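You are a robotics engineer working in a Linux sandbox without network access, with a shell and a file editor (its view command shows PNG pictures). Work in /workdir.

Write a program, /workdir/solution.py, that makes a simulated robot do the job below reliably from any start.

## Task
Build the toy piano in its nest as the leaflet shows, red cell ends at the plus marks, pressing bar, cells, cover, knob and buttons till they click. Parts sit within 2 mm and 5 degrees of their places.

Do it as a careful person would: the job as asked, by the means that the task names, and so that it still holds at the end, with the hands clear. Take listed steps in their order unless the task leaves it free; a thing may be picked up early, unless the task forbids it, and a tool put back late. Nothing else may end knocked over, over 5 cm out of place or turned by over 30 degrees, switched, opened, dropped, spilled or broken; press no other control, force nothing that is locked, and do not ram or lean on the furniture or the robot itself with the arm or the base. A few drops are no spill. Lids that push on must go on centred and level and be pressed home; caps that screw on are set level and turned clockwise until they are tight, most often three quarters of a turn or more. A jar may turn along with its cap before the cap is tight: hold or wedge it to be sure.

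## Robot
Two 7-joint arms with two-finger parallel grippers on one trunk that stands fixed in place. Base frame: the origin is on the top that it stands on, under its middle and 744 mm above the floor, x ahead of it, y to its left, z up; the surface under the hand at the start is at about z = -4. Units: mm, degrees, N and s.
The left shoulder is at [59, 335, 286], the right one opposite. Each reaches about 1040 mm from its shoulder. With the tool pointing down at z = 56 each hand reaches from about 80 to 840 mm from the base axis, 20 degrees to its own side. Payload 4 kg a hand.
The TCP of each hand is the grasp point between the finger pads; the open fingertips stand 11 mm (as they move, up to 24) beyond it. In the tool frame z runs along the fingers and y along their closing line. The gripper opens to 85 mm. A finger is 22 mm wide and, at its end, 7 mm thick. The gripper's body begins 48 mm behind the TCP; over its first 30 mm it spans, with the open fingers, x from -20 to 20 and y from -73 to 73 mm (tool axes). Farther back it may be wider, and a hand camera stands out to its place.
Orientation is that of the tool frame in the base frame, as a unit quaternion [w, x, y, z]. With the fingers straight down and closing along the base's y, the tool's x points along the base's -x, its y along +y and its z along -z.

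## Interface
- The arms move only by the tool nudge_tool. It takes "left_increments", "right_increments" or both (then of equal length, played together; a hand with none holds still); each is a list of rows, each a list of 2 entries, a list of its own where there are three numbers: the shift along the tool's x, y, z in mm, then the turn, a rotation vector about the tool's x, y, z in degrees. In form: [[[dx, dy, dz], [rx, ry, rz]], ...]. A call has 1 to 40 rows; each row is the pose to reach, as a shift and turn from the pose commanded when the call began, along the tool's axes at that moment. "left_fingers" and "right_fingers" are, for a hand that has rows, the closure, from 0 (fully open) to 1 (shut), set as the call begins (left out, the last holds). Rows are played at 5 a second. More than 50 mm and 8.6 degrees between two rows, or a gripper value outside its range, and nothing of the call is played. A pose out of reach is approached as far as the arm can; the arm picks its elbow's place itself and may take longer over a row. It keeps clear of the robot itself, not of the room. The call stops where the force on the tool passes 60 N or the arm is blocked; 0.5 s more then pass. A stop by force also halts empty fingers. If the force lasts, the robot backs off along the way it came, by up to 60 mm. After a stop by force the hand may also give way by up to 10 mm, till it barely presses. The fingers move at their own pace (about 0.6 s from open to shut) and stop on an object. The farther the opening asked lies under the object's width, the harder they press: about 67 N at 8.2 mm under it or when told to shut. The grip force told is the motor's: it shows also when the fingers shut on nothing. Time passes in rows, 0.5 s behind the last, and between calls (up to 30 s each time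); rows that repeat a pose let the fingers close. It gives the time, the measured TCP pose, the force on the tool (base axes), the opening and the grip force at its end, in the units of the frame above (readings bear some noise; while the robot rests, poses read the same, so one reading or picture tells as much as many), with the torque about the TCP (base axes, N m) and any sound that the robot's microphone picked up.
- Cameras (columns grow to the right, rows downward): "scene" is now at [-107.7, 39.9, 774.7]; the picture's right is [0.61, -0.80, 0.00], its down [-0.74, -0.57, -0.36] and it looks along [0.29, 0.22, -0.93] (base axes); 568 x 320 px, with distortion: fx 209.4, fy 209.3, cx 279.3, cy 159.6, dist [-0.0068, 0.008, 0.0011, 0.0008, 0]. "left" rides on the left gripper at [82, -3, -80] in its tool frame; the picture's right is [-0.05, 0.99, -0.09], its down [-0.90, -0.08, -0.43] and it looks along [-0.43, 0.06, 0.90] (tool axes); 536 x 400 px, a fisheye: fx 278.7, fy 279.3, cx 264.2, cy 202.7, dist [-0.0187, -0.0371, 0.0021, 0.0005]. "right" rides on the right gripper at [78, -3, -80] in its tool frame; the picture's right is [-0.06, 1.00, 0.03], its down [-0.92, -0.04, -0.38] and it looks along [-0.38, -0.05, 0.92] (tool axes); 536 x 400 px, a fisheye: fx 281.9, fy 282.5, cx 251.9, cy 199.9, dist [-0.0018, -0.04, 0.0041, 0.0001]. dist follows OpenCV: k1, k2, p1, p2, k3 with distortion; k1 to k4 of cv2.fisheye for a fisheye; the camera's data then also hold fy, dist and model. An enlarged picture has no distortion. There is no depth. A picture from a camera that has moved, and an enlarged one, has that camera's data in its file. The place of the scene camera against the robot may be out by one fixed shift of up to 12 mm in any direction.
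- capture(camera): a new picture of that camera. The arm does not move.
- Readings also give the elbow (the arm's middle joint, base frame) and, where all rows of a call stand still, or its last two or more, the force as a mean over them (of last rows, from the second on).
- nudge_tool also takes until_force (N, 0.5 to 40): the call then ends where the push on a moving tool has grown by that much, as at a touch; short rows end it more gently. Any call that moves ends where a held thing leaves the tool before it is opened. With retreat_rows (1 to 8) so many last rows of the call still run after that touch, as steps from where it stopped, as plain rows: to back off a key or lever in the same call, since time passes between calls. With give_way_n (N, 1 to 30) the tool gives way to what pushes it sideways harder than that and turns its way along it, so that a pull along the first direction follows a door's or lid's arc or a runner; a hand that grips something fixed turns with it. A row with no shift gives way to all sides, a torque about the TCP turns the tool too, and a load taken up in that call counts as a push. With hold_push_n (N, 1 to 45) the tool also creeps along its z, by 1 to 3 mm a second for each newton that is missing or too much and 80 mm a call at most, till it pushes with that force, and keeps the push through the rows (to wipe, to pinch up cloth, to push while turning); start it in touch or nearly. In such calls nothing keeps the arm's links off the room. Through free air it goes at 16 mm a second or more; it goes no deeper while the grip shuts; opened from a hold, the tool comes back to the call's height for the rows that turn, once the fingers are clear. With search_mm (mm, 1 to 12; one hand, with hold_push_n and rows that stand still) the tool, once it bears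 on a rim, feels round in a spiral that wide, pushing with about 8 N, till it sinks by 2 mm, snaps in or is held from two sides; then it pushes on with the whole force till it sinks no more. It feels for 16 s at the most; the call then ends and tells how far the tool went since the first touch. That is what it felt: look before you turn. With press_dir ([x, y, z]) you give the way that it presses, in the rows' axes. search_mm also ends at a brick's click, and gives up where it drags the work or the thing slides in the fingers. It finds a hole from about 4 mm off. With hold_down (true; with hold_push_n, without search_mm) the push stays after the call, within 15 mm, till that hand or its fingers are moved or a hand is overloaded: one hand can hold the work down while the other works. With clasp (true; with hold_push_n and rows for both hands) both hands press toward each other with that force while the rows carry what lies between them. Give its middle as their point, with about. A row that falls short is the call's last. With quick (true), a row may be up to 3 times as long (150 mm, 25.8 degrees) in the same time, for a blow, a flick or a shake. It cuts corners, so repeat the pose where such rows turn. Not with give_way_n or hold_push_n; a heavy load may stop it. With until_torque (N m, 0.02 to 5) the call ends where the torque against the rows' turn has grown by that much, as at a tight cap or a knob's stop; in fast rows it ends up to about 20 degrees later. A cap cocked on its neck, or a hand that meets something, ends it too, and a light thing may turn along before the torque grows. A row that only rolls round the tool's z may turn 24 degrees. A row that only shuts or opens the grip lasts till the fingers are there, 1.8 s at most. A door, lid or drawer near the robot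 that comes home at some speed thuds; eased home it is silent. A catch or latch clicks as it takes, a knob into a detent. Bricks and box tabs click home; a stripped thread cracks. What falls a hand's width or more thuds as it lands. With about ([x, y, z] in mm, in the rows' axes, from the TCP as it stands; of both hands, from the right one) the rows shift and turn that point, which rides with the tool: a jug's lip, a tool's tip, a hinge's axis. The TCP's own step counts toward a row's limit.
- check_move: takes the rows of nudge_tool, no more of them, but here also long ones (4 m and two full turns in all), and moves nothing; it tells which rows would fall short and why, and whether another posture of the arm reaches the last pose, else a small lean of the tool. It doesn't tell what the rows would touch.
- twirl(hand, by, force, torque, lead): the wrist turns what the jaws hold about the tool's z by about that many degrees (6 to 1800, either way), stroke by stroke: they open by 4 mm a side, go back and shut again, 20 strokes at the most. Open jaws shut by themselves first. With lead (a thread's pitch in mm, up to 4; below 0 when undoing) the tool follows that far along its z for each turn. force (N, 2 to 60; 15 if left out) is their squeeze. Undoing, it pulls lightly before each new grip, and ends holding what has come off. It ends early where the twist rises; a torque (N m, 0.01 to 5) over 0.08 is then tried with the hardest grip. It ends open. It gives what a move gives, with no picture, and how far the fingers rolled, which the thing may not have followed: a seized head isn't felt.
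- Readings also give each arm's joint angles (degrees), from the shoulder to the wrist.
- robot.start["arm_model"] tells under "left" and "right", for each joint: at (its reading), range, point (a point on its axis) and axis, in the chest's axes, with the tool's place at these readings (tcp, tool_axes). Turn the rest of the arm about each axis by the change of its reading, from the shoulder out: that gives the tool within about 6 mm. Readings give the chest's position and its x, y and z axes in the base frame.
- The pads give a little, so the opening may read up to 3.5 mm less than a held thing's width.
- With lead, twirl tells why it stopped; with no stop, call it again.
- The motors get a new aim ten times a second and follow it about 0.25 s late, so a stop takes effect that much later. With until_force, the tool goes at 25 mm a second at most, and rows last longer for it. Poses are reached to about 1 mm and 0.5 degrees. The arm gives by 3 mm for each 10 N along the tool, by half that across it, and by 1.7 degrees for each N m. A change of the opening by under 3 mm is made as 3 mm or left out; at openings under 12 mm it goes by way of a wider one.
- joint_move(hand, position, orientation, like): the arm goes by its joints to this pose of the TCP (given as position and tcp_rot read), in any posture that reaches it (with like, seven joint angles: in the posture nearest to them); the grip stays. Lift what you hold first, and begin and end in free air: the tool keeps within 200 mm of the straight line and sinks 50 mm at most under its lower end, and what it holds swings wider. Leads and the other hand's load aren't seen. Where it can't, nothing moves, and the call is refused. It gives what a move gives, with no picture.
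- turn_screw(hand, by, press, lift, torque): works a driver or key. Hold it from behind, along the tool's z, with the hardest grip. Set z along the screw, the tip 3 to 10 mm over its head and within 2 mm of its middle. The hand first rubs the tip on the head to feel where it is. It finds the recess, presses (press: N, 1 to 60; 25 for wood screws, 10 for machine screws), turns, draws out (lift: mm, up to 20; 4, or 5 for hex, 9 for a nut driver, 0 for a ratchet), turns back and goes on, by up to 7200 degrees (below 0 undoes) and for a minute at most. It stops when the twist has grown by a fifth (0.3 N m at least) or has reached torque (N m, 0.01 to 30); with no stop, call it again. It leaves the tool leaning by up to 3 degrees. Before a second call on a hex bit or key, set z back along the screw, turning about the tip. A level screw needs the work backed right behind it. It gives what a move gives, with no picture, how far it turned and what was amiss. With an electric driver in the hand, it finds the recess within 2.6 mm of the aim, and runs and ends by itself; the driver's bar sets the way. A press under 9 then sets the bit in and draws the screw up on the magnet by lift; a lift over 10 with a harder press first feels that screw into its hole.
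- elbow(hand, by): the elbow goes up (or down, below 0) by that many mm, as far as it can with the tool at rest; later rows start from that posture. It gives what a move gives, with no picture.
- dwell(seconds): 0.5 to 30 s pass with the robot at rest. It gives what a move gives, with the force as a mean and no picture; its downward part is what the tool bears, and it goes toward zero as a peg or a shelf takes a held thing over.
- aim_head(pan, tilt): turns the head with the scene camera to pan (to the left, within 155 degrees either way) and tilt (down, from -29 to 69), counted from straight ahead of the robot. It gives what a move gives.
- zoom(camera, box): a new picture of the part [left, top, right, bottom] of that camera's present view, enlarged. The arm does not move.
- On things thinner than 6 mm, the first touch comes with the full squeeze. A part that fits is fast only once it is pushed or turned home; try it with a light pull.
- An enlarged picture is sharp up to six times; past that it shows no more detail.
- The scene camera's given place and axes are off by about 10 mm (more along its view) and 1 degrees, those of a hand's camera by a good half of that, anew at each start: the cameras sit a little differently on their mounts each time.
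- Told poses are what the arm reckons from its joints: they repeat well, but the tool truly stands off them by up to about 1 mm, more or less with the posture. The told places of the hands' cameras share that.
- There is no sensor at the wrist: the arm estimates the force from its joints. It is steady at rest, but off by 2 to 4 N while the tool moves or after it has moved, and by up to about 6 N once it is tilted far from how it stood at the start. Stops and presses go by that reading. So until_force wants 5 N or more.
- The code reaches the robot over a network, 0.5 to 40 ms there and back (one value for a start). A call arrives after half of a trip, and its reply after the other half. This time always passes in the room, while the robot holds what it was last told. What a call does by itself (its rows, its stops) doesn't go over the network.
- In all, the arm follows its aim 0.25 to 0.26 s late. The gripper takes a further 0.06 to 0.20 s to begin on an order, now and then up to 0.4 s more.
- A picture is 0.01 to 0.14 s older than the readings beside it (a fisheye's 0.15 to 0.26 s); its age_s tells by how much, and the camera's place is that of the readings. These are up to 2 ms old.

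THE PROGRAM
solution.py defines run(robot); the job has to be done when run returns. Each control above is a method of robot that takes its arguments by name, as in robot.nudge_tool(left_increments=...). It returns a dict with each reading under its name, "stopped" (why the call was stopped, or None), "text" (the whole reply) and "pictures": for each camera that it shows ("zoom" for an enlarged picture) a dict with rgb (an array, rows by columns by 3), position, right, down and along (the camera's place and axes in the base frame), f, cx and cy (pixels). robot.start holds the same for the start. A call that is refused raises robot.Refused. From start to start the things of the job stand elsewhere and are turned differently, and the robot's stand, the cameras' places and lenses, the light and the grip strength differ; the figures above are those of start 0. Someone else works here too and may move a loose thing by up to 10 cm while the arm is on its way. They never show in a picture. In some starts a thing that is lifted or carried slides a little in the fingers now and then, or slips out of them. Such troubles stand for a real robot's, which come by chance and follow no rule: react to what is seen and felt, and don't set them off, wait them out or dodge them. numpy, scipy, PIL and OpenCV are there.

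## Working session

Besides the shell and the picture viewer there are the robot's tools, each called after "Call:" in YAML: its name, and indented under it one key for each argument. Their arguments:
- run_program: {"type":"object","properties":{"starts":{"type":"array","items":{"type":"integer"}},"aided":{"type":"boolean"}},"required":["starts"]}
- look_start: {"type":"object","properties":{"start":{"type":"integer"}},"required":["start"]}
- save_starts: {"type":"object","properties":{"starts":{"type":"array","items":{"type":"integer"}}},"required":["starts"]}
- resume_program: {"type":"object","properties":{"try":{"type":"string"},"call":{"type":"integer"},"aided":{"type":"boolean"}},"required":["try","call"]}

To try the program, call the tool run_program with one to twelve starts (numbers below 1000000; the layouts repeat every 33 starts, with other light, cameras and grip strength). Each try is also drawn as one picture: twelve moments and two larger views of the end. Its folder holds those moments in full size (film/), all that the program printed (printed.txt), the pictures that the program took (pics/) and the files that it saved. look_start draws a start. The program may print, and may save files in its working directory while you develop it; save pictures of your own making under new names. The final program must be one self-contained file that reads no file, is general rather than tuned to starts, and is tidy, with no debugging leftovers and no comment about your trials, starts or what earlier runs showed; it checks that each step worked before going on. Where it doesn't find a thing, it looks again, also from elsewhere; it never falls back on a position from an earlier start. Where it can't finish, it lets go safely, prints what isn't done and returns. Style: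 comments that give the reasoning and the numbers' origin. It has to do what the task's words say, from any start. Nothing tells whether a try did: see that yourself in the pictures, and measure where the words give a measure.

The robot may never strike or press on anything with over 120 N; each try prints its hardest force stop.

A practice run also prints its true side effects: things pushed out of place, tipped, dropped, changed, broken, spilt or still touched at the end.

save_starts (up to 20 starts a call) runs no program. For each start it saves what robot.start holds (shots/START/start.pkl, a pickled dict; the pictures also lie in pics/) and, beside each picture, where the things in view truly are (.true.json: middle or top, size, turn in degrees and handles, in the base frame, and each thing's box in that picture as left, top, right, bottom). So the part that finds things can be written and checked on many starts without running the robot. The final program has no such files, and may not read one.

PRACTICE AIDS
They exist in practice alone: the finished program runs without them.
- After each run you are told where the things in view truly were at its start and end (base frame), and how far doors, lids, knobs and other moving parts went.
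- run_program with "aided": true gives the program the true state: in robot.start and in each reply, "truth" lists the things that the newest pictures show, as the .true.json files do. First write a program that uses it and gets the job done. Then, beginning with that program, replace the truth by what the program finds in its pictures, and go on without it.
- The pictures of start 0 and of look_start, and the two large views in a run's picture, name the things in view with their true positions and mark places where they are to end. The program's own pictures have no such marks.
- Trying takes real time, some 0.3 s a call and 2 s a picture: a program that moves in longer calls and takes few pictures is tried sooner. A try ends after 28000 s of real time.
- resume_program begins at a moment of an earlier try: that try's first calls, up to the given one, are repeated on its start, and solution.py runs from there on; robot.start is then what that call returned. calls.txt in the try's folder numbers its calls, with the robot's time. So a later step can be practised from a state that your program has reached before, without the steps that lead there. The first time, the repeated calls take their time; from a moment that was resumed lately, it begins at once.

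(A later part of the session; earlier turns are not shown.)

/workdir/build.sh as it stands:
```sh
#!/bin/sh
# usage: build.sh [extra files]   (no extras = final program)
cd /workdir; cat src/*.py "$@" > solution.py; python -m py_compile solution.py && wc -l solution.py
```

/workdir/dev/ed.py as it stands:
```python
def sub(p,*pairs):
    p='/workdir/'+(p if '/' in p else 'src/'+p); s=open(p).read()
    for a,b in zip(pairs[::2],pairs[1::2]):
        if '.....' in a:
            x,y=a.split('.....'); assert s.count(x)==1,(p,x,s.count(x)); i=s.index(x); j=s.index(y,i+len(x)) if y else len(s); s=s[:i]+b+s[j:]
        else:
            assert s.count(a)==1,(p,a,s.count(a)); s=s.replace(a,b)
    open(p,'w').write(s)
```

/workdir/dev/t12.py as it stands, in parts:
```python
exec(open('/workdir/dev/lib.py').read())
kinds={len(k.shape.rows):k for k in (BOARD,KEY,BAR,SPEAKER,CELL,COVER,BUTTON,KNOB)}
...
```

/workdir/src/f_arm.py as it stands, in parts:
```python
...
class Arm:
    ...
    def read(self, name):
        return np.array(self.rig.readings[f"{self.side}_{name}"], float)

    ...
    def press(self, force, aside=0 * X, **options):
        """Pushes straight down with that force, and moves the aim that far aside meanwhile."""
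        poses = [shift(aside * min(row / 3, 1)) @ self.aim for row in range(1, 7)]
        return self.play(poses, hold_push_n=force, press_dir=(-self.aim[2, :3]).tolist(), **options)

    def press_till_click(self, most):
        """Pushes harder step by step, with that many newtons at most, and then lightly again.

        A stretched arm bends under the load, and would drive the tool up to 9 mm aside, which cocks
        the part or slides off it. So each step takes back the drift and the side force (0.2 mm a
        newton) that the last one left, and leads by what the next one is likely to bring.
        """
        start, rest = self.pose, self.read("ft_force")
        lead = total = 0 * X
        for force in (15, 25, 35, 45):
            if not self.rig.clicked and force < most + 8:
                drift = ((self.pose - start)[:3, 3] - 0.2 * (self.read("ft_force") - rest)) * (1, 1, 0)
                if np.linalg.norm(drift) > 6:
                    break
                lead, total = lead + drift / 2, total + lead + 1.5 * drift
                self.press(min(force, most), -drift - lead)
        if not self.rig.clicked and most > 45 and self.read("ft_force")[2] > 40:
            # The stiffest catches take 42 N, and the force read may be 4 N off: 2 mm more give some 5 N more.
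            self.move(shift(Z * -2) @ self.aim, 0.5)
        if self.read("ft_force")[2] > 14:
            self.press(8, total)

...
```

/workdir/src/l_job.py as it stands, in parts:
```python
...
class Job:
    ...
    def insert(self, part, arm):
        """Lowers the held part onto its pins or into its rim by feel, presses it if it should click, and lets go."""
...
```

```bash
cd /workdir; ls runs | tail -12; cut -c1-230 runs/029*/dev.txt | head -70; cat dev/b.sh; cat dev/hooks.py 2>/dev/null | head -150; ls dev
```

```text
024_start20
024_start23
024_start26
024_start28
024_start38
024_start40
024_start49
025_start30
026_start20
027_start30
028_start49
029_start49
1314.4    c703 nudge r fly<travel<resumed 16  p [203.5, 366.1, 102.2] F [-0.5, 1.4, -0.1] o 0.0 48.0 q [80, 70, 13, 22, -12, 88, -76]  
1315.5    c704 nudge r move<resumed<run 3  p [202.8, 367.2, 90.4] F [-0.2, 2.2, 0.1] o 0.0 48.5 q [80, 71, 12, 24, -12, 86, -75]  
1318.2    c705 nudge r move<feel<resumed 13 {'until_force': 8} p [203.3, 367.9, 71.3] F [0.0, 2.7, 0.0] o 0.0 47.7 q [81, 72, 12, 26, -12, 83, -75] STOP stopped in row 11 (right hand): the force on the tool changed by as much as w
1319.9    c706 nudge r press<resumed<run 6 {'hold_push_n': 15, 'press_dir': [-0.0, 0.0, 1.0]} p [203.5, 369.0, 71.0] F [0.3, -1.6, 15.0] o 0.0 48.7 q [81, 71, 12, 27, -12, 82, -75]  
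1319.9 X 0 still 15 [ 0.2  1.1 -0.3] [ 0.46 -0.23 -0.11] [ 0.3 -1.6 15. ] [-0.28 -0.05 -0.12] False
1321.6    c707 nudge r press<resumed<run 6 {'hold_push_n': 25, 'press_dir': [-0.0, 0.01, 1.0]} p [203.8, 370.0, 70.7] F [-0.8, -4.5, 25.0] o 0.0 48.1 q [81, 71, 12, 28, -12, 81, -75]  
1321.6 X 0 still 25 [ 0.5  2.1 -0.6] [ 0.8  -0.46 -0.11] [-0.8 -4.5 25. ] [-0.35 -0.22 -0.18] False
1323.3    c708 nudge r press<resumed<run 6 {'hold_push_n': 35, 'press_dir': [-0.01, 0.01, 1.0]} p [202.6, 373.7, 65.4] F [-0.6, -0.9, 30.7] o 0.0 47.8 q [81, 71, 12, 27, -12, 80, -75]  
1323.3 X 0 still 35 [-0.7  5.8 -5.9] [ 1.26 -0.57  0.  ] [-0.6 -0.9 30.7] [-0.41  0.03 -0.16] False
1325.0    c709 nudge r press<resumed<run 6 {'hold_push_n': 45, 'press_dir': [-0.01, 0.03, 1.0]} p [202.6, 373.9, 65.3] F [-1.3, -6.3, 45.4] o 0.0 48.4 q [81, 71, 12, 28, -11, 80, -75]  
1325.0 X 0 still 45 [-0.7  6.  -6. ] [ 1.38 -0.68  0.  ] [-1.3 -6.3 45.4] [-0.66 -0.04 -0.12] False
1326.1    c710 nudge r move<ease<resumed 3  p [202.7, 374.0, 65.4] F [-0.7, -0.7, 30.9] o 0.0 47.7 q [81, 71, 12, 27, -12, 81, -75]  
1327.2    c711 nudge r move<ease<resumed 3  p [202.7, 374.0, 65.4] F [0.1, 3.8, 22.1] o 0.0 48.0 q [81, 71, 12, 27, -12, 81, -75]  
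1328.3    c712 nudge r move<ease<resumed 3  p [202.7, 373.5, 65.4] F [1.0, 6.4, 15.8] o 0.0 48.3 q [81, 71, 12, 27, -12, 81, -75]  
1329.6    c713 nudge r move<resumed<run 4  p [200.7, 366.6, 77.5] F [-1.5, 12.0, -1.3] o 0.0 47.9 q [80, 72, 12, 23, -12, 86, -75]  
1331.6    c714 nudge r move<feel<resumed 8 {'until_force': 8} p [199.5, 371.6, 67.5] F [-0.2, 3.8, 0.2] o 0.0 48.1 q [81, 72, 12, 26, -12, 82, -75] STOP stopped in row 8 (right hand): the force on the tool changed by as much as wa
1333.3    c715 nudge r press<resumed<run 6 {'hold_push_n': 15, 'press_dir': [0.01, 0.01, 1.0]} p [199.6, 372.2, 65.0] F [-1.5, -0.7, 15.4] o 0.0 49.4 q [81, 72, 12, 26, -12, 82, -75]  
1333.3 X 0 moving 15 [ 0.1  0.6 -2.5] [ 0.34 -0.23 -0.  ] [-1.5 -0.7 15.4] [-0.21 -0.08 -0.09] False
1335.0    c716 nudge r press<resumed<run 6 {'hold_push_n': 25, 'press_dir': [0.01, 0.02, 1.0]} p [199.7, 373.4, 65.0] F [-1.8, -3.5, 25.4] o 0.0 50.0 q [81, 72, 12, 26, -12, 82, -75]  
1335.0 X 0 moving 25 [ 0.2  1.8 -2.5] [ 0.46 -0.34 -0.12] [-1.8 -3.5 25.4] [-0.47 -0.17 -0.18] False
1336.8    c717 nudge r press<resumed<run 6 {'hold_push_n': 35, 'press_dir': [0.0, 0.02, 1.0]} p [200.5, 375.3, 65.0] F [-2.8, -7.9, 34.7] o 0.0 49.8 q [81, 71, 12, 27, -12, 80, -75]  
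1336.8 X 0 moving 35 [ 1.   3.7 -2.5] [ 1.03 -0.46 -0.12] [-2.8 -7.9 34.7] [-0.37 -0.03 -0.24] False
1338.5    c718 nudge r press<resumed<run 6 {'hold_push_n': 45, 'press_dir': [0.0, 0.03, 1.0]} p [200.5, 375.3, 65.0] F [-4.2, -15.1, 45.2] o 0.0 50.3 q [81, 71, 12, 27, -12, 80, -75]  
1338.5 X 0 moving 45 [ 1.   3.7 -2.5] [ 1.15 -0.46 -0.12] [ -4.2 -15.1  45.2] [-0.43 -0.05 -0.24] False
1339.6    c719 nudge r move<ease<resumed 3  p [200.5, 375.4, 65.1] F [-2.6, -5.6, 30.1] o 0.0 49.4 q [81, 72, 12, 27, -12, 81, -75]  
1340.7    c720 nudge r move<ease<resumed 3  p [200.5, 375.4, 65.1] F [-1.4, 0.4, 21.0] o 0.0 49.9 q [81, 72, 12, 26, -12, 81, -75]  
1341.8    c721 nudge r move<ease<resumed 3  p [200.5, 375.4, 65.2] F [-0.8, 3.6, 15.8] o 0.0 50.0 q [81, 72, 12, 26, -12, 82, -75]  
1343.1    c722 nudge r move<resumed<run 4  p [200.1, 367.6, 75.7] F [-1.8, 11.4, -2.6] o 0.0 47.9 q [80, 72, 12, 25, -11, 84, -76]  
1345.2    c723 nudge r move<feel<resumed 8 {'until_force': 8} p [199.7, 370.3, 67.3] F [-4.7, 13.7, 4.2] o 0.0 47.5 q [81, 72, 12, 25, -11, 83, -75]  
1346.9    c724 nudge r press<resumed<run 6 {'hold_push_n': 15, 'press_dir': [0.01, 0.01, 1.0]} p [199.7, 370.2, 67.0] F [-5.3, 12.7, 14.7] o 0.0 48.3 q [81, 71, 12, 27, -11, 81, -75]  
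1346.9 X 0 back 15 [ 0.  -0.1 -0.3] [ 0.57 -0.23 -0.  ] [-5.3 12.7 14.7] [ 0.01  0.17 -0.06] False
1348.6    c725 nudge r press<resumed<run 6 {'hold_push_n': 25, 'press_dir': [0.0, 0.01, 1.0]} p [199.7, 370.1, 66.7] F [-5.1, 11.9, 23.7] o 0.0 48.1 q [81, 70, 12, 29, -11, 80, -75]  
1348.6 X 0 back 25 [ 0.  -0.2 -0.6] [ 0.92 -0.57 -0.  ] [-5.1 11.9 23.7] [-0.08  0.05 -0.08] False
1350.3    c726 nudge r press<resumed<run 6 {'hold_push_n': 35, 'press_dir': [-0.0, 0.02, 1.0]} p [199.7, 371.0, 65.3] F [-4.9, 13.5, 32.4] o 0.0 48.6 q [81, 70, 12, 30, -11, 79, -75]  
1350.3 X 0 back 35 [ 0.   0.7 -2. ] [ 1.26 -0.68 -0.01] [-4.9 13.5 32.4] [-0.26  0.07 -0.04] False
1352.5    c727 nudge r press<resumed<run 6 {'hold_push_n': 45, 'press_dir': [-0.01, 0.03, 1.0]} p [198.6, 371.0, 65.3] F [-0.3, 2.9, 0.9] o 0.0 47.8 q [81, 70, 11, 31, -11, 78, -75] STOP stopped in row 6 (right hand): the arm was 
1352.5 X 0 back 45 [-1.1  0.7 -2. ] [ 1.61 -0.8   0.11] [-0.3  2.9  0.9] [-0.02  0.21 -0.06] True
1353.8    c728 nudge r move<resumed<run 4  p [204.9, 366.4, 105.6] F [-0.1, 2.2, 0.0] o 0.0 47.9 q [80, 71, 11, 21, -11, 89, -76]  
1358.0    c729 nudge r fly<travel<resumed 18  p [203.5, 413.2, 101.9] F [-0.4, 3.2, -0.6] o 0.0 48.5 q [74, 59, -7, 52, 2, 49, 12]  
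1359.1    c730 nudge r move<resumed<run 3  p [202.8, 412.9, 92.5] F [-0.2, 2.7, -1.3] o 0.0 47.5 q [74, 60, -7, 53, 2, 48, 12]  
1361.9    c731 nudge r move<feel<resumed 13 {'until_force': 8} p [203.8, 413.6, 69.9] F [1.1, 2.4, 1.4] o 0.0 47.9 q [74, 61, -7, 54, 3, 45, 12] STOP stopped in row 12 (right hand): the force on the tool changed by as much as was 
1363.6    c732 nudge r press<resumed<run 6 {'hold_push_n': 15, 'press_dir': [-0.35, -0.0, 0.94]} p [203.8, 413.7, 69.6] F [-0.4, -6.7, 15.4] o 0.0 49.5 q [74, 61, -7, 54, 3, 45, 12]  
1363.6 X 20 still 15 [ 0.   0.1 -0.3] [ 0.49 -0.02  0.08] [-0.4 -6.7 15.4] [-0.39  0.3   0.1 ] False
1365.3    c733 nudge r press<resumed<run 6 {'hold_push_n': 25, 'press_dir': [-0.35, -0.0, 0.94]} p [203.8, 413.7, 69.4] F [-1.3, -12.5, 25.0] o 0.0 49.8 q [74, 61, -7, 55, 3, 44, 12]  
1365.3 X 20 still 25 [ 0.   0.1 -0.5] [ 0.65 -0.02  0.08] [ -1.3 -12.5  25. ] [-0.44  0.32  0.12] False
1367.0    c734 nudge r press<resumed<run 6 {'hold_push_n': 35, 'press_dir': [-0.35, -0.0, 0.94]} p [203.7, 413.8, 69.2] F [-2.5, -18.9, 34.4] o 0.0 49.5 q [74, 61, -7, 55, 3, 44, 12]  
1367.0 X 20 still 35 [-0.1  0.2 -0.7] [ 0.83 -0.03  0.16] [ -2.5 -18.9  34.4] [-0.47  0.35  0.13] False
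1368.7    c735 nudge r press<resumed<run 6 {'hold_push_n': 45, 'press_dir': [-0.35, -0.0, 0.93]} p [203.8, 413.7, 69.1] F [-3.6, -26.8, 45.3] o 0.0 49.2 q [74, 60, -8, 56, 3, 43, 12]  
1368.7 X 20 still 45 [ 0.   0.1 -0.8] [ 1.16 -0.04  0.24] [ -3.6 -26.8  45.3] [-0.58  0.42  0.16] False
1369.8    c736 nudge r move<ease<resumed 3  p [203.7, 413.8, 69.2] F [-2.0, -16.5, 31.0] o 0.0 49.5 q [74, 61, -7, 55, 3, 44, 12]  
1370.9    c737 nudge r move<ease<resumed 3  p [203.7, 413.8, 69.3] F [-1.1, -11.2, 22.8] o 0.0 49.5 q [74, 61, -7, 55, 3, 44, 12]  
1372.0    c738 nudge r move<ease<resumed 3  p [203.7, 413.9, 69.4] F [-0.7, -7.8, 16.7] o 0.0 49.7 q [74, 61, -7, 55, 3, 45, 12]  
1373.1    c739 nudge r move<resumed<run 3  p [202.9, 413.0, 80.4] F [2.5, 2.8, 1.7] o 0.0 48.0 q [74, 61, -7, 52, 3, 48, 12]  
1375.2    c740 nudge r move<feel<resumed 9 {'until_force': 8} p [203.4, 413.1, 69.7] F [1.0, 1.3, 2.7] o 0.0 47.9 q [74, 61, -7, 53, 3, 46, 12] STOP stopped in row 8 (right hand): the force on the tool changed by as much as was as
1376.9    c741 nudge r press<resumed<run 6 {'hold_push_n': 15, 'press_dir': [-0.34, -0.0, 0.94]} p [203.4, 413.1, 69.3] F [-0.4, -6.5, 15.5] o 0.0 49.4 q [74, 61, -7, 54, 3, 46, 12]  
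1376.9 X 20 moving 15 [ 0.   0.  -0.4] [ 0.33 -0.01  0.08] [-0.4 -6.5 15.5] [-0.4   0.28 -0.02] False
1378.6    c742 nudge r press<resumed<run 6 {'hold_push_n': 25, 'press_dir': [-0.34, -0.0, 0.94]} p [203.4, 413.2, 69.2] F [-2.0, -13.9, 24.5] o 0.0 49.9 q [74, 61, -8, 54, 3, 46, 12]  
1378.6 X 20 moving 25 [ 0.   0.1 -0.5] [ 0.49 -0.01  0.08] [ -2.  -13.9  24.5] [-0.5   0.32  0.  ] False
1380.3    c743 nudge r press<resumed<run 6 {'hold_push_n': 35, 'press_dir': [-0.34, -0.0, 0.94]} p [203.6, 413.2, 69.0] F [-3.2, -21.6, 35.2] o 0.0 49.1 q [74, 61, -8, 54, 3, 45, 12]  
1380.3 X 20 moving 35 [ 0.2  0.1 -0.7] [ 0.68 -0.01  0.08] [ -3.2 -21.6  35.2] [-0.57  0.36  0.02] False
1382.0    c744 nudge r press<resumed<run 6 {'hold_push_n': 45, 'press_dir': [-0.34, -0.0, 0.94]} p [203.7, 413.1, 68.8] F [-4.1, -27.8, 44.9] o 0.0 49.8 q [74, 61, -8, 55, 3, 44, 12]  
1382.0 X 20 moving 45 [ 0.3  0.  -0.9] [ 1.   -0.04  0.24] [ -4.1 -27.8  44.9] [-0.65  0.4   0.03] False
1383.1    c745 nudge r move<ease<resumed 3  p [203.7, 413.2, 69.0] F [-2.5, -18.4, 30.7] o 0.0 49.8 q [74, 61, -8, 54, 3, 45, 12]  
1384.2    c746 nudge r move<ease<resumed 3  p [203.6, 413.3, 69.2] F [-1.2, -13.5, 22.8] o 0.0 49.5 q [74, 61, -8, 54, 3, 46, 12]  
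1385.3    c747 nudge r move<ease<resumed 3  p [203.6, 413.5, 69.3] F [-0.4, -9.2, 16.8] o 0.0 49.9 q [74, 61, -8, 53, 3, 46, 11]  
1386.4    c748 nudge r move<resumed<run 3  p [203.4, 414.0, 82.1] F [1.4, 2.6, 1.0] o 0.0 48.0 q [74, 60, -8, 52, 3, 48, 11]  
1388.5    c749 nudge r move<feel<resumed 9 {'until_force': 8} p [203.4, 413.7, 70.1] F [2.2, 1.1, 2.5] o 0.0 47.7 q [74, 61, -8, 54, 3, 46, 12] STOP stopped in row 8 (right hand): the force on the tool changed by as much as was as
1390.2    c750 nudge r press<resumed<run 6 {'hold_push_n': 15, 'press_dir': [-0.35, 0.0, 0.94]} p [203.4, 413.8, 69.8] F [1.7, -2.3, 14.5] o 0.0 49.4 q [74, 61, -8, 55, 3, 44, 12]  
1390.2 X 20 back 15 [ 0.   0.1 -0.3] [ 0.75 -0.08 -0.01] [ 1.7 -2.3 14.5] [-0.34  0.41  0.  ] False
1391.9    c751 nudge r press<resumed<run 6 {'hold_push_n': 25, 'press_dir': [-0.36, -0.0, 0.93]} p [203.4, 413.7, 69.6] F [0.7, -8.1, 25.3] o 0.0 50.1 q [74, 60, -8, 56, 3, 43, 12]  
#!/bin/sh
# b.sh 'python settings' [run ck]   dev build
cd /workdir; printf '\n%s\n' "$1" > /tmp/opts.py
[ -n "$2" ] && python -c "
import base64,zlib;print('CK=',base64.b64encode(zlib.compress(open('runs/$2/ck$3.pkl','rb').read())))" >> /tmp/opts.py
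./build.sh /tmp/opts.py dev/hooks.py

# ======== dev hooks ========
import pickle as _pk, time as _tm, traceback as _tb, sys as _sys
np.set_printoptions(suppress=True,linewidth=200,precision=2)
LOG=[]; _memo={}; _keep=[]; _OUT=open('dev.txt','w'); RIG=[None]; NV=[0]
def D(*a):
    _print('%6.1f'%(RIG[0].readings['time'] if RIG[0] else 0),*a,file=_OUT,flush=True)
def _conv(o):
    if isinstance(o,(Shape,View)):
        if o.__dict__.get('_rec',(0,))[0]!=id(o):
            d={k:v for k,v in o.__dict__.items() if k!='_rec'}
            if isinstance(o,View):
                d={k:v for k,v in d.items() if k in('rgb','f','centre','size','pose','blockers','n','who','time')}; d['rgb']=cv2.imencode('.png',o.rgb)[1].tobytes()
            o._rec=(id(o),{'__c':type(o).__name__,**_conv(d)})
        return o._rec[1]
    if isinstance(o,Body): return {'__c':'Body',**_conv(o.__dict__)}
    if isinstance(o,dict): return {k:_conv(v) for k,v in o.items()}
    if isinstance(o,(list,tuple)): return [_conv(v) for v in o]
    if isinstance(o,np.ndarray): return o.copy()
    return o
Shape.__getstate__=lambda s:{k:v for k,v in s.__dict__.items() if k!='_rec'}
def _who(n=2):
    f=_sys._getframe(n); out=[]
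    while f and len(out)<3:
        if not f.f_code.co_name.startswith(('<','_')): out.append(f.f_code.co_name)
        f=f.f_back
    return '<'.join(out)
_look=Arm.look
def _look2(self,*a,**k):
    v=_look(self,*a,**k); v.n=NV[0]; NV[0]+=1; v.who=self.side+' '+_who(); v.time=self.rig.readings['time']; LOG.append(('view',_conv(v),self.rig.readings.get('truth'))); D(' view',v.n,v.who); return v
Arm.look=_look2
_fit=fit
def fit(body,views,doubt,others=(),search=None,**k):
    r=_fit(body,views,doubt,others,search,**k); E=inv(body.pose)@r.pose
    if _who().startswith(('pinned_down','marks_found')) or 'fallen' in _who() or (_who().startswith('best_fit') and len(body.shape.rows)==len(STRIP.shape.rows)): return r
    LOG.append(('fit',_conv(dict(body=body,views=views,doubt=doubt,others=list(others),search=search,**k)),_conv(r),_who()))
    D('  fit#%d'%(len(LOG)-1),_who(),[getattr(v,'n',-1) for v in views],'sc %.2f n %d'%(r.score,r.count),'d',E[:3,3],rotvec(E),'s %.3f'%r.scale); return r
_bf=best_fit
def best_fit(kind,body,views,doubt,others=(),**k):
    r=_bf(kind,body,views,doubt,others,**k); E=inv(body.pose)@r.pose
    if kind is STRIP:
        LOG.append(('fit',_conv(dict(body=replace(body,shape=r.shape),views=views,doubt=doubt,others=list(others),**k)),_conv(r),_who()))
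        D('  fit#%d'%(len(LOG)-1),_who(),[getattr(v,'n',-1) for v in views],'sc %.2f n %d'%(r.score,r.count),'d',E[:3,3],rotvec(E),'curl',[c for c in range(-60,30) if strip_shape(c) is r.shape])
    return r
_spot=spot
def spot(view,part,*a,**k):
    r=_spot(view,part,*a,**k)
    if r: D('  spot',view.n,part.name,' '.join('%.2f%s'%(b.score,b.middle[:2].round().astype(int)) for b in r))
    return r
_call=Rig.call
def _call2(self,name,**a):
    RIG[0]=self
    try: r=_call(self,name,**a)
    except Setback as e: D('REFUSED',e); raise
    self.n=getattr(self,'n',0)+1
    if name in('nudge_tool','joint_move','elbow'):
        h=a.get('hand') or ('left' if 'left_increments' in a else 'right')
        extra={k:v for k,v in r.items() if 'joints allow' not in k and 'stops so far' not in k and not k.startswith(('left_','right_','chest','head')) and k not in('text','time','pictures','truth','stopped')}
        D('   c%d'%self.n,name[:5],h[0],_who(3),len(a.get(h+'_increments',[])),{k:np.round(v,2).tolist() for k,v in a.items() if not k.endswith(('increments','fingers')) and name=='nudge_tool'} or '','p',r[h+'_position'],'F',r[h+'_ft_force'],'o',r[h+'_opening'],r[h+'_grip_force'],'q',np.round(r[h+'_joint angles']).astype(int).tolist(),('STOP '+str(r['stopped'])) if r['stopped'] else '',extra or '')
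    return r
Rig.call=_call2
_print=print
def print(*a,**k):
    if 'DROPS' not in globals(): _print(*a,**k)
    if not k: D('SETBACK' if 'is built' not in str(a[0]) else 'DONE',*a)
def _wrap(cls,name,before=None,after=None):
    f=getattr(cls,name)
    def _w(*a,**k):
        if before: before(*a)
        r=f(*a,**k)
        if after: after(r,*a)
        return r
    setattr(cls,name,_w)
class _P(_pk.Pickler):
    def persistent_id(s,o):
        if o is RIG[0].robot: return 'robot'
        if isinstance(o,Kind): return [k for k,v in globals().items() if v is o][0]
        if isinstance(o,type) and globals().get(o.__name__) is o: return o.__name__
def _ck(job,part):
    job.rig.readings['pictures']=None; job.rig.readings.pop('truth',None)
    for a in job.arms: a.lens={**a.lens,'rgb':np.zeros(a.lens['rgb'].shape[:2]+(0,))}
    if not any(e[0]=='base' for e in LOG):
        LOG.append(('base',_conv(job.table.base))); D('PARTS',[p.name for p in job.parts],[yaw_of(p.seat) for p in job.parts if p.kind is CELL],job.piano.scale,job.piano.pose[:3,3],yaw_of(job.piano.pose))
    with open('ck%d.pkl'%job.rig.n,'wb') as f: _P(f).dump(job)
    D('TRY ck%d'%job.rig.n,part.name,'astray'*part.astray)
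_wrap(Job,'advance',_ck)
def _plan(r,job,part,v):
    c,s=r; m=c.manner; D('PLAN',part.name,part.body.middle,'tilt %.0f'%tilt_of(part.body.pose),m.arm.side,type(m.grip).__name__,np.array(m.grip.place),m.grip.width,m.heading,m.tilt,'%.0f'%c.cost,'' if s is None else ('ASIDE',s[:3,3]))
_wrap(Job,'plan',None,_plan)
_fallen=fallen
def fallen(views,part,guess,piano):
    t=_tm.process_time(); r=_fallen(views,part,guess,piano); LOG.append(('fallen',_conv(dict(views=views,others=[piano],kind=part.kind.name,hue=part.hue,guess=guess)),_conv(r),''))
    D('FALLEN #%d'%(len(LOG)-1),part.name,[v.n for v in views],'sc %.2f n %d'%(r.score,r.count),r.middle,'up',r.pose[2,:3],'cpu %.0f'%(_tm.process_time()-t),[(t['centre'],t['tilt']) for t in RIG[0].readings.get('truth') or [] if t['name'].split()[-1]==part.kind.name.split()[-1] and np.linalg.norm(t['centre']-r.middle)<60]); return r
if 'DROPS' in globals():
    _play=Arm.play; _cur=[None]; _wrap(Job,'advance',lambda j,p:_cur.__setitem__(0,p))
    _left=[None]; _done=set()
    def _route(r,self,*a):
        p=_cur[0]
        if self.load and _left[0] is None and p.name not in _done and any(n in p.name for n in DROPS):
            _done.add(p.name); rng=np.random.default_rng(int(abs(self.pose[0,3])*10)); _left[0]=int((len(r)+5)*rng.uniform(*globals().get('SHARE',(0.3,0.97))))
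    _wrap(Arm,'route',None,_route)
    def _play2(self,poses,opening=None,**o):
        if _left[0] is not None and self.load:
            k=max(_left[0],1)
            if k<len(poses):
                _left[0]=None; _play(self,poses[:k]); D('DROPPED',_cur[0].name); return _play(self,poses[k:k+5]+[poses[k:k+5][-1]],max(self.opening+8,12.5))
            _left[0]-=len(poses)
        return _play(self,poses,opening,**o)
    Arm.play=_play2
if 'CK' in globals():
    def run(robot):
        import io,base64,zlib
        u=_pk.Unpickler(io.BytesIO(zlib.decompress(base64.b64decode(CK)))); u.persistent_load=lambda k: robot if k=='robot' else globals()[k]
        job=u.load(); RIG[0]=job.rig; job.rig.readings.update(robot.start)
        for p in job.parts:
            for k,v in Part('',KEY,None).__dict__.items(): p.__dict__.setdefault(k,v)
        if 'resumed' in globals(): return resumed(job)
        job.table.unseen,un=job.table.unseen*0,job.table.unseen
        def _once(j,p):
            if un is not None and not hasattr(j,'_u'): j._u=1; j.table.unseen=un
        job.__dict__.pop('_u',None); _wrap(Job,'install',_once); job.build()
_inst=Job.install
def _inst2(self,part):
    if not part.seated and self.parts.index(part)<globals().get('UPTO',99):
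        try: _inst(self,part)
        except Lost as e:
            if 'DROPS' not in globals(): raise
            D('LOST',e)
Job.install=_inst2
_run=run
def run(robot):
    t=_tm.process_time()
    try: _run(robot)
    except BaseException: D(_tb.format_exc()); _print(_tb.format_exc().splitlines()[-1])
    finally:
        _pk.dump(LOG,open('log.pkl','wb')); D('END cpu %.0f'%(_tm.process_time()-t),'views',NV[0])
b.sh
b0.pkl
b34.pkl
base1.pkl
base2.pkl
base3.pkl
base4.pkl
cc.pkl
cover.pkl
cover2.pkl
data
ed.py
f.py
g1.py
g2.py
g3.py
g4.py
g5.py
g6.py
hooks.py
lg.sh
lib.py
lib0.py
mk.py
mont.py
nests.pkl
parts.pkl
pm.py
q.sh
s.sh
scales.npy
show.py
t1.py
t10.py
t11.py
t12.py
t2.py
t3.py
t4.py
t5.py
t6.py
t7.py
t8.py
t9.py
tr.py
tr2.py
tri.py
x1.py
x2.py
```

```bash
cd /workdir; cat > /tmp/e.py <<'EOF'
import sys; sys.path.insert(0,'/workdir/dev')
from ed import sub
sub('src/f_arm.py','''        A stretched arm bends under the load,.....        if not self.rig.clicked and most > 45''',
'''        A stretched arm bends under the load, and would drive the tool up to 9 mm aside, which cocks
        the part or slides off it. So each step takes back the drift and the side force (0.2 mm a
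        newton) that the last one left, and as much again for what it will bring itself. Past 5 mm
        in all, the elbow lags so far that the arm counts as blocked, and relaxes.
        """
        start, rest = self.pose, self.read("ft_force")
        taken_back = 0 * X
        for force in (15, 25, 35, 45):
            drift = ((self.pose - start)[:3, 3] - 0.2 * (self.read("ft_force") - rest)) * (1, 1, 0)
            if self.rig.clicked or force > most + 8 or np.linalg.norm(drift) > 6:
                break
            before, taken_back = taken_back, taken_back + 2 * drift
            taken_back *= 5 / max(np.linalg.norm(taken_back), 5)
            if self.press(min(force, most), before - taken_back)["stopped"] and not self.rig.clicked:
                taken_back = 0 * X
                self.press(min(force, most))
''',
'self.press(8, total)','self.press(8, taken_back)')
EOF
python /tmp/e.py; sed -n '/def press_till_click/,/def ease/p' src/f_arm.py; dev/b.sh ''
```

```text
    def press_till_click(self, most):
        """Pushes harder step by step, with that many newtons at most, and then lightly again.

        A stretched arm bends under the load, and would drive the tool up to 9 mm aside, which cocks
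        the part or slides off it. So each step takes back the drift and the side force (0.2 mm a
        newton) that the last one left, and as much again for what it will bring itself. Past 5 mm
        in all, the elbow lags so far that the arm counts as blocked, and relaxes.
        """
        start, rest = self.pose, self.read("ft_force")
        taken_back = 0 * X
        for force in (15, 25, 35, 45):
            drift = ((self.pose - start)[:3, 3] - 0.2 * (self.read("ft_force") - rest)) * (1, 1, 0)
            if self.rig.clicked or force > most + 8 or np.linalg.norm(drift) > 6:
                break
            before, taken_back = taken_back, taken_back + 2 * drift
            taken_back *= 5 / max(np.linalg.norm(taken_back), 5)
            if self.press(min(force, most), before - taken_back)["stopped"] and not self.rig.clicked:
                taken_back = 0 * X
                self.press(min(force, most))
        if not self.rig.clicked and most > 45 and self.read("ft_force")[2] > 40:
            # The stiffest catches take 42 N, and the force read may be 4 N off: 2 mm more give some 5 N more.
            self.move(shift(Z * -2) @ self.aim, 0.5)
        if self.read("ft_force")[2] > 14:
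            self.press(8, taken_back)

    def ease(self):
2668 solution.py
```

```bash
cd /workdir; sed -i 's/taken_back + 2 \* drift/taken_back + 1.5 * drift/; s/left, and as much again for what it will bring itself. Past 5 mm/left, and half as much again for what it will bring. Past 5 mm/' src/f_arm.py; dev/b.sh ''; df -h /workdir | tail -1; du -sh runs; cat dev/s.sh
```

```text
2668 solution.py
/dev/vda        252G   13G   69G  16% /
11G	runs
#!/bin/sh
# summary of the newest runs: s.sh NNN [pattern]
for d in /workdir/runs/$1_*; do echo "== $d $(grep END $d/dev.txt)"; grep -E "${2:-SETBACK|Error|Lost}" $d/dev.txt | sed -E 's/ +/ /g' | cut -c1-${W:-130} | head -${N:-12}; done
```

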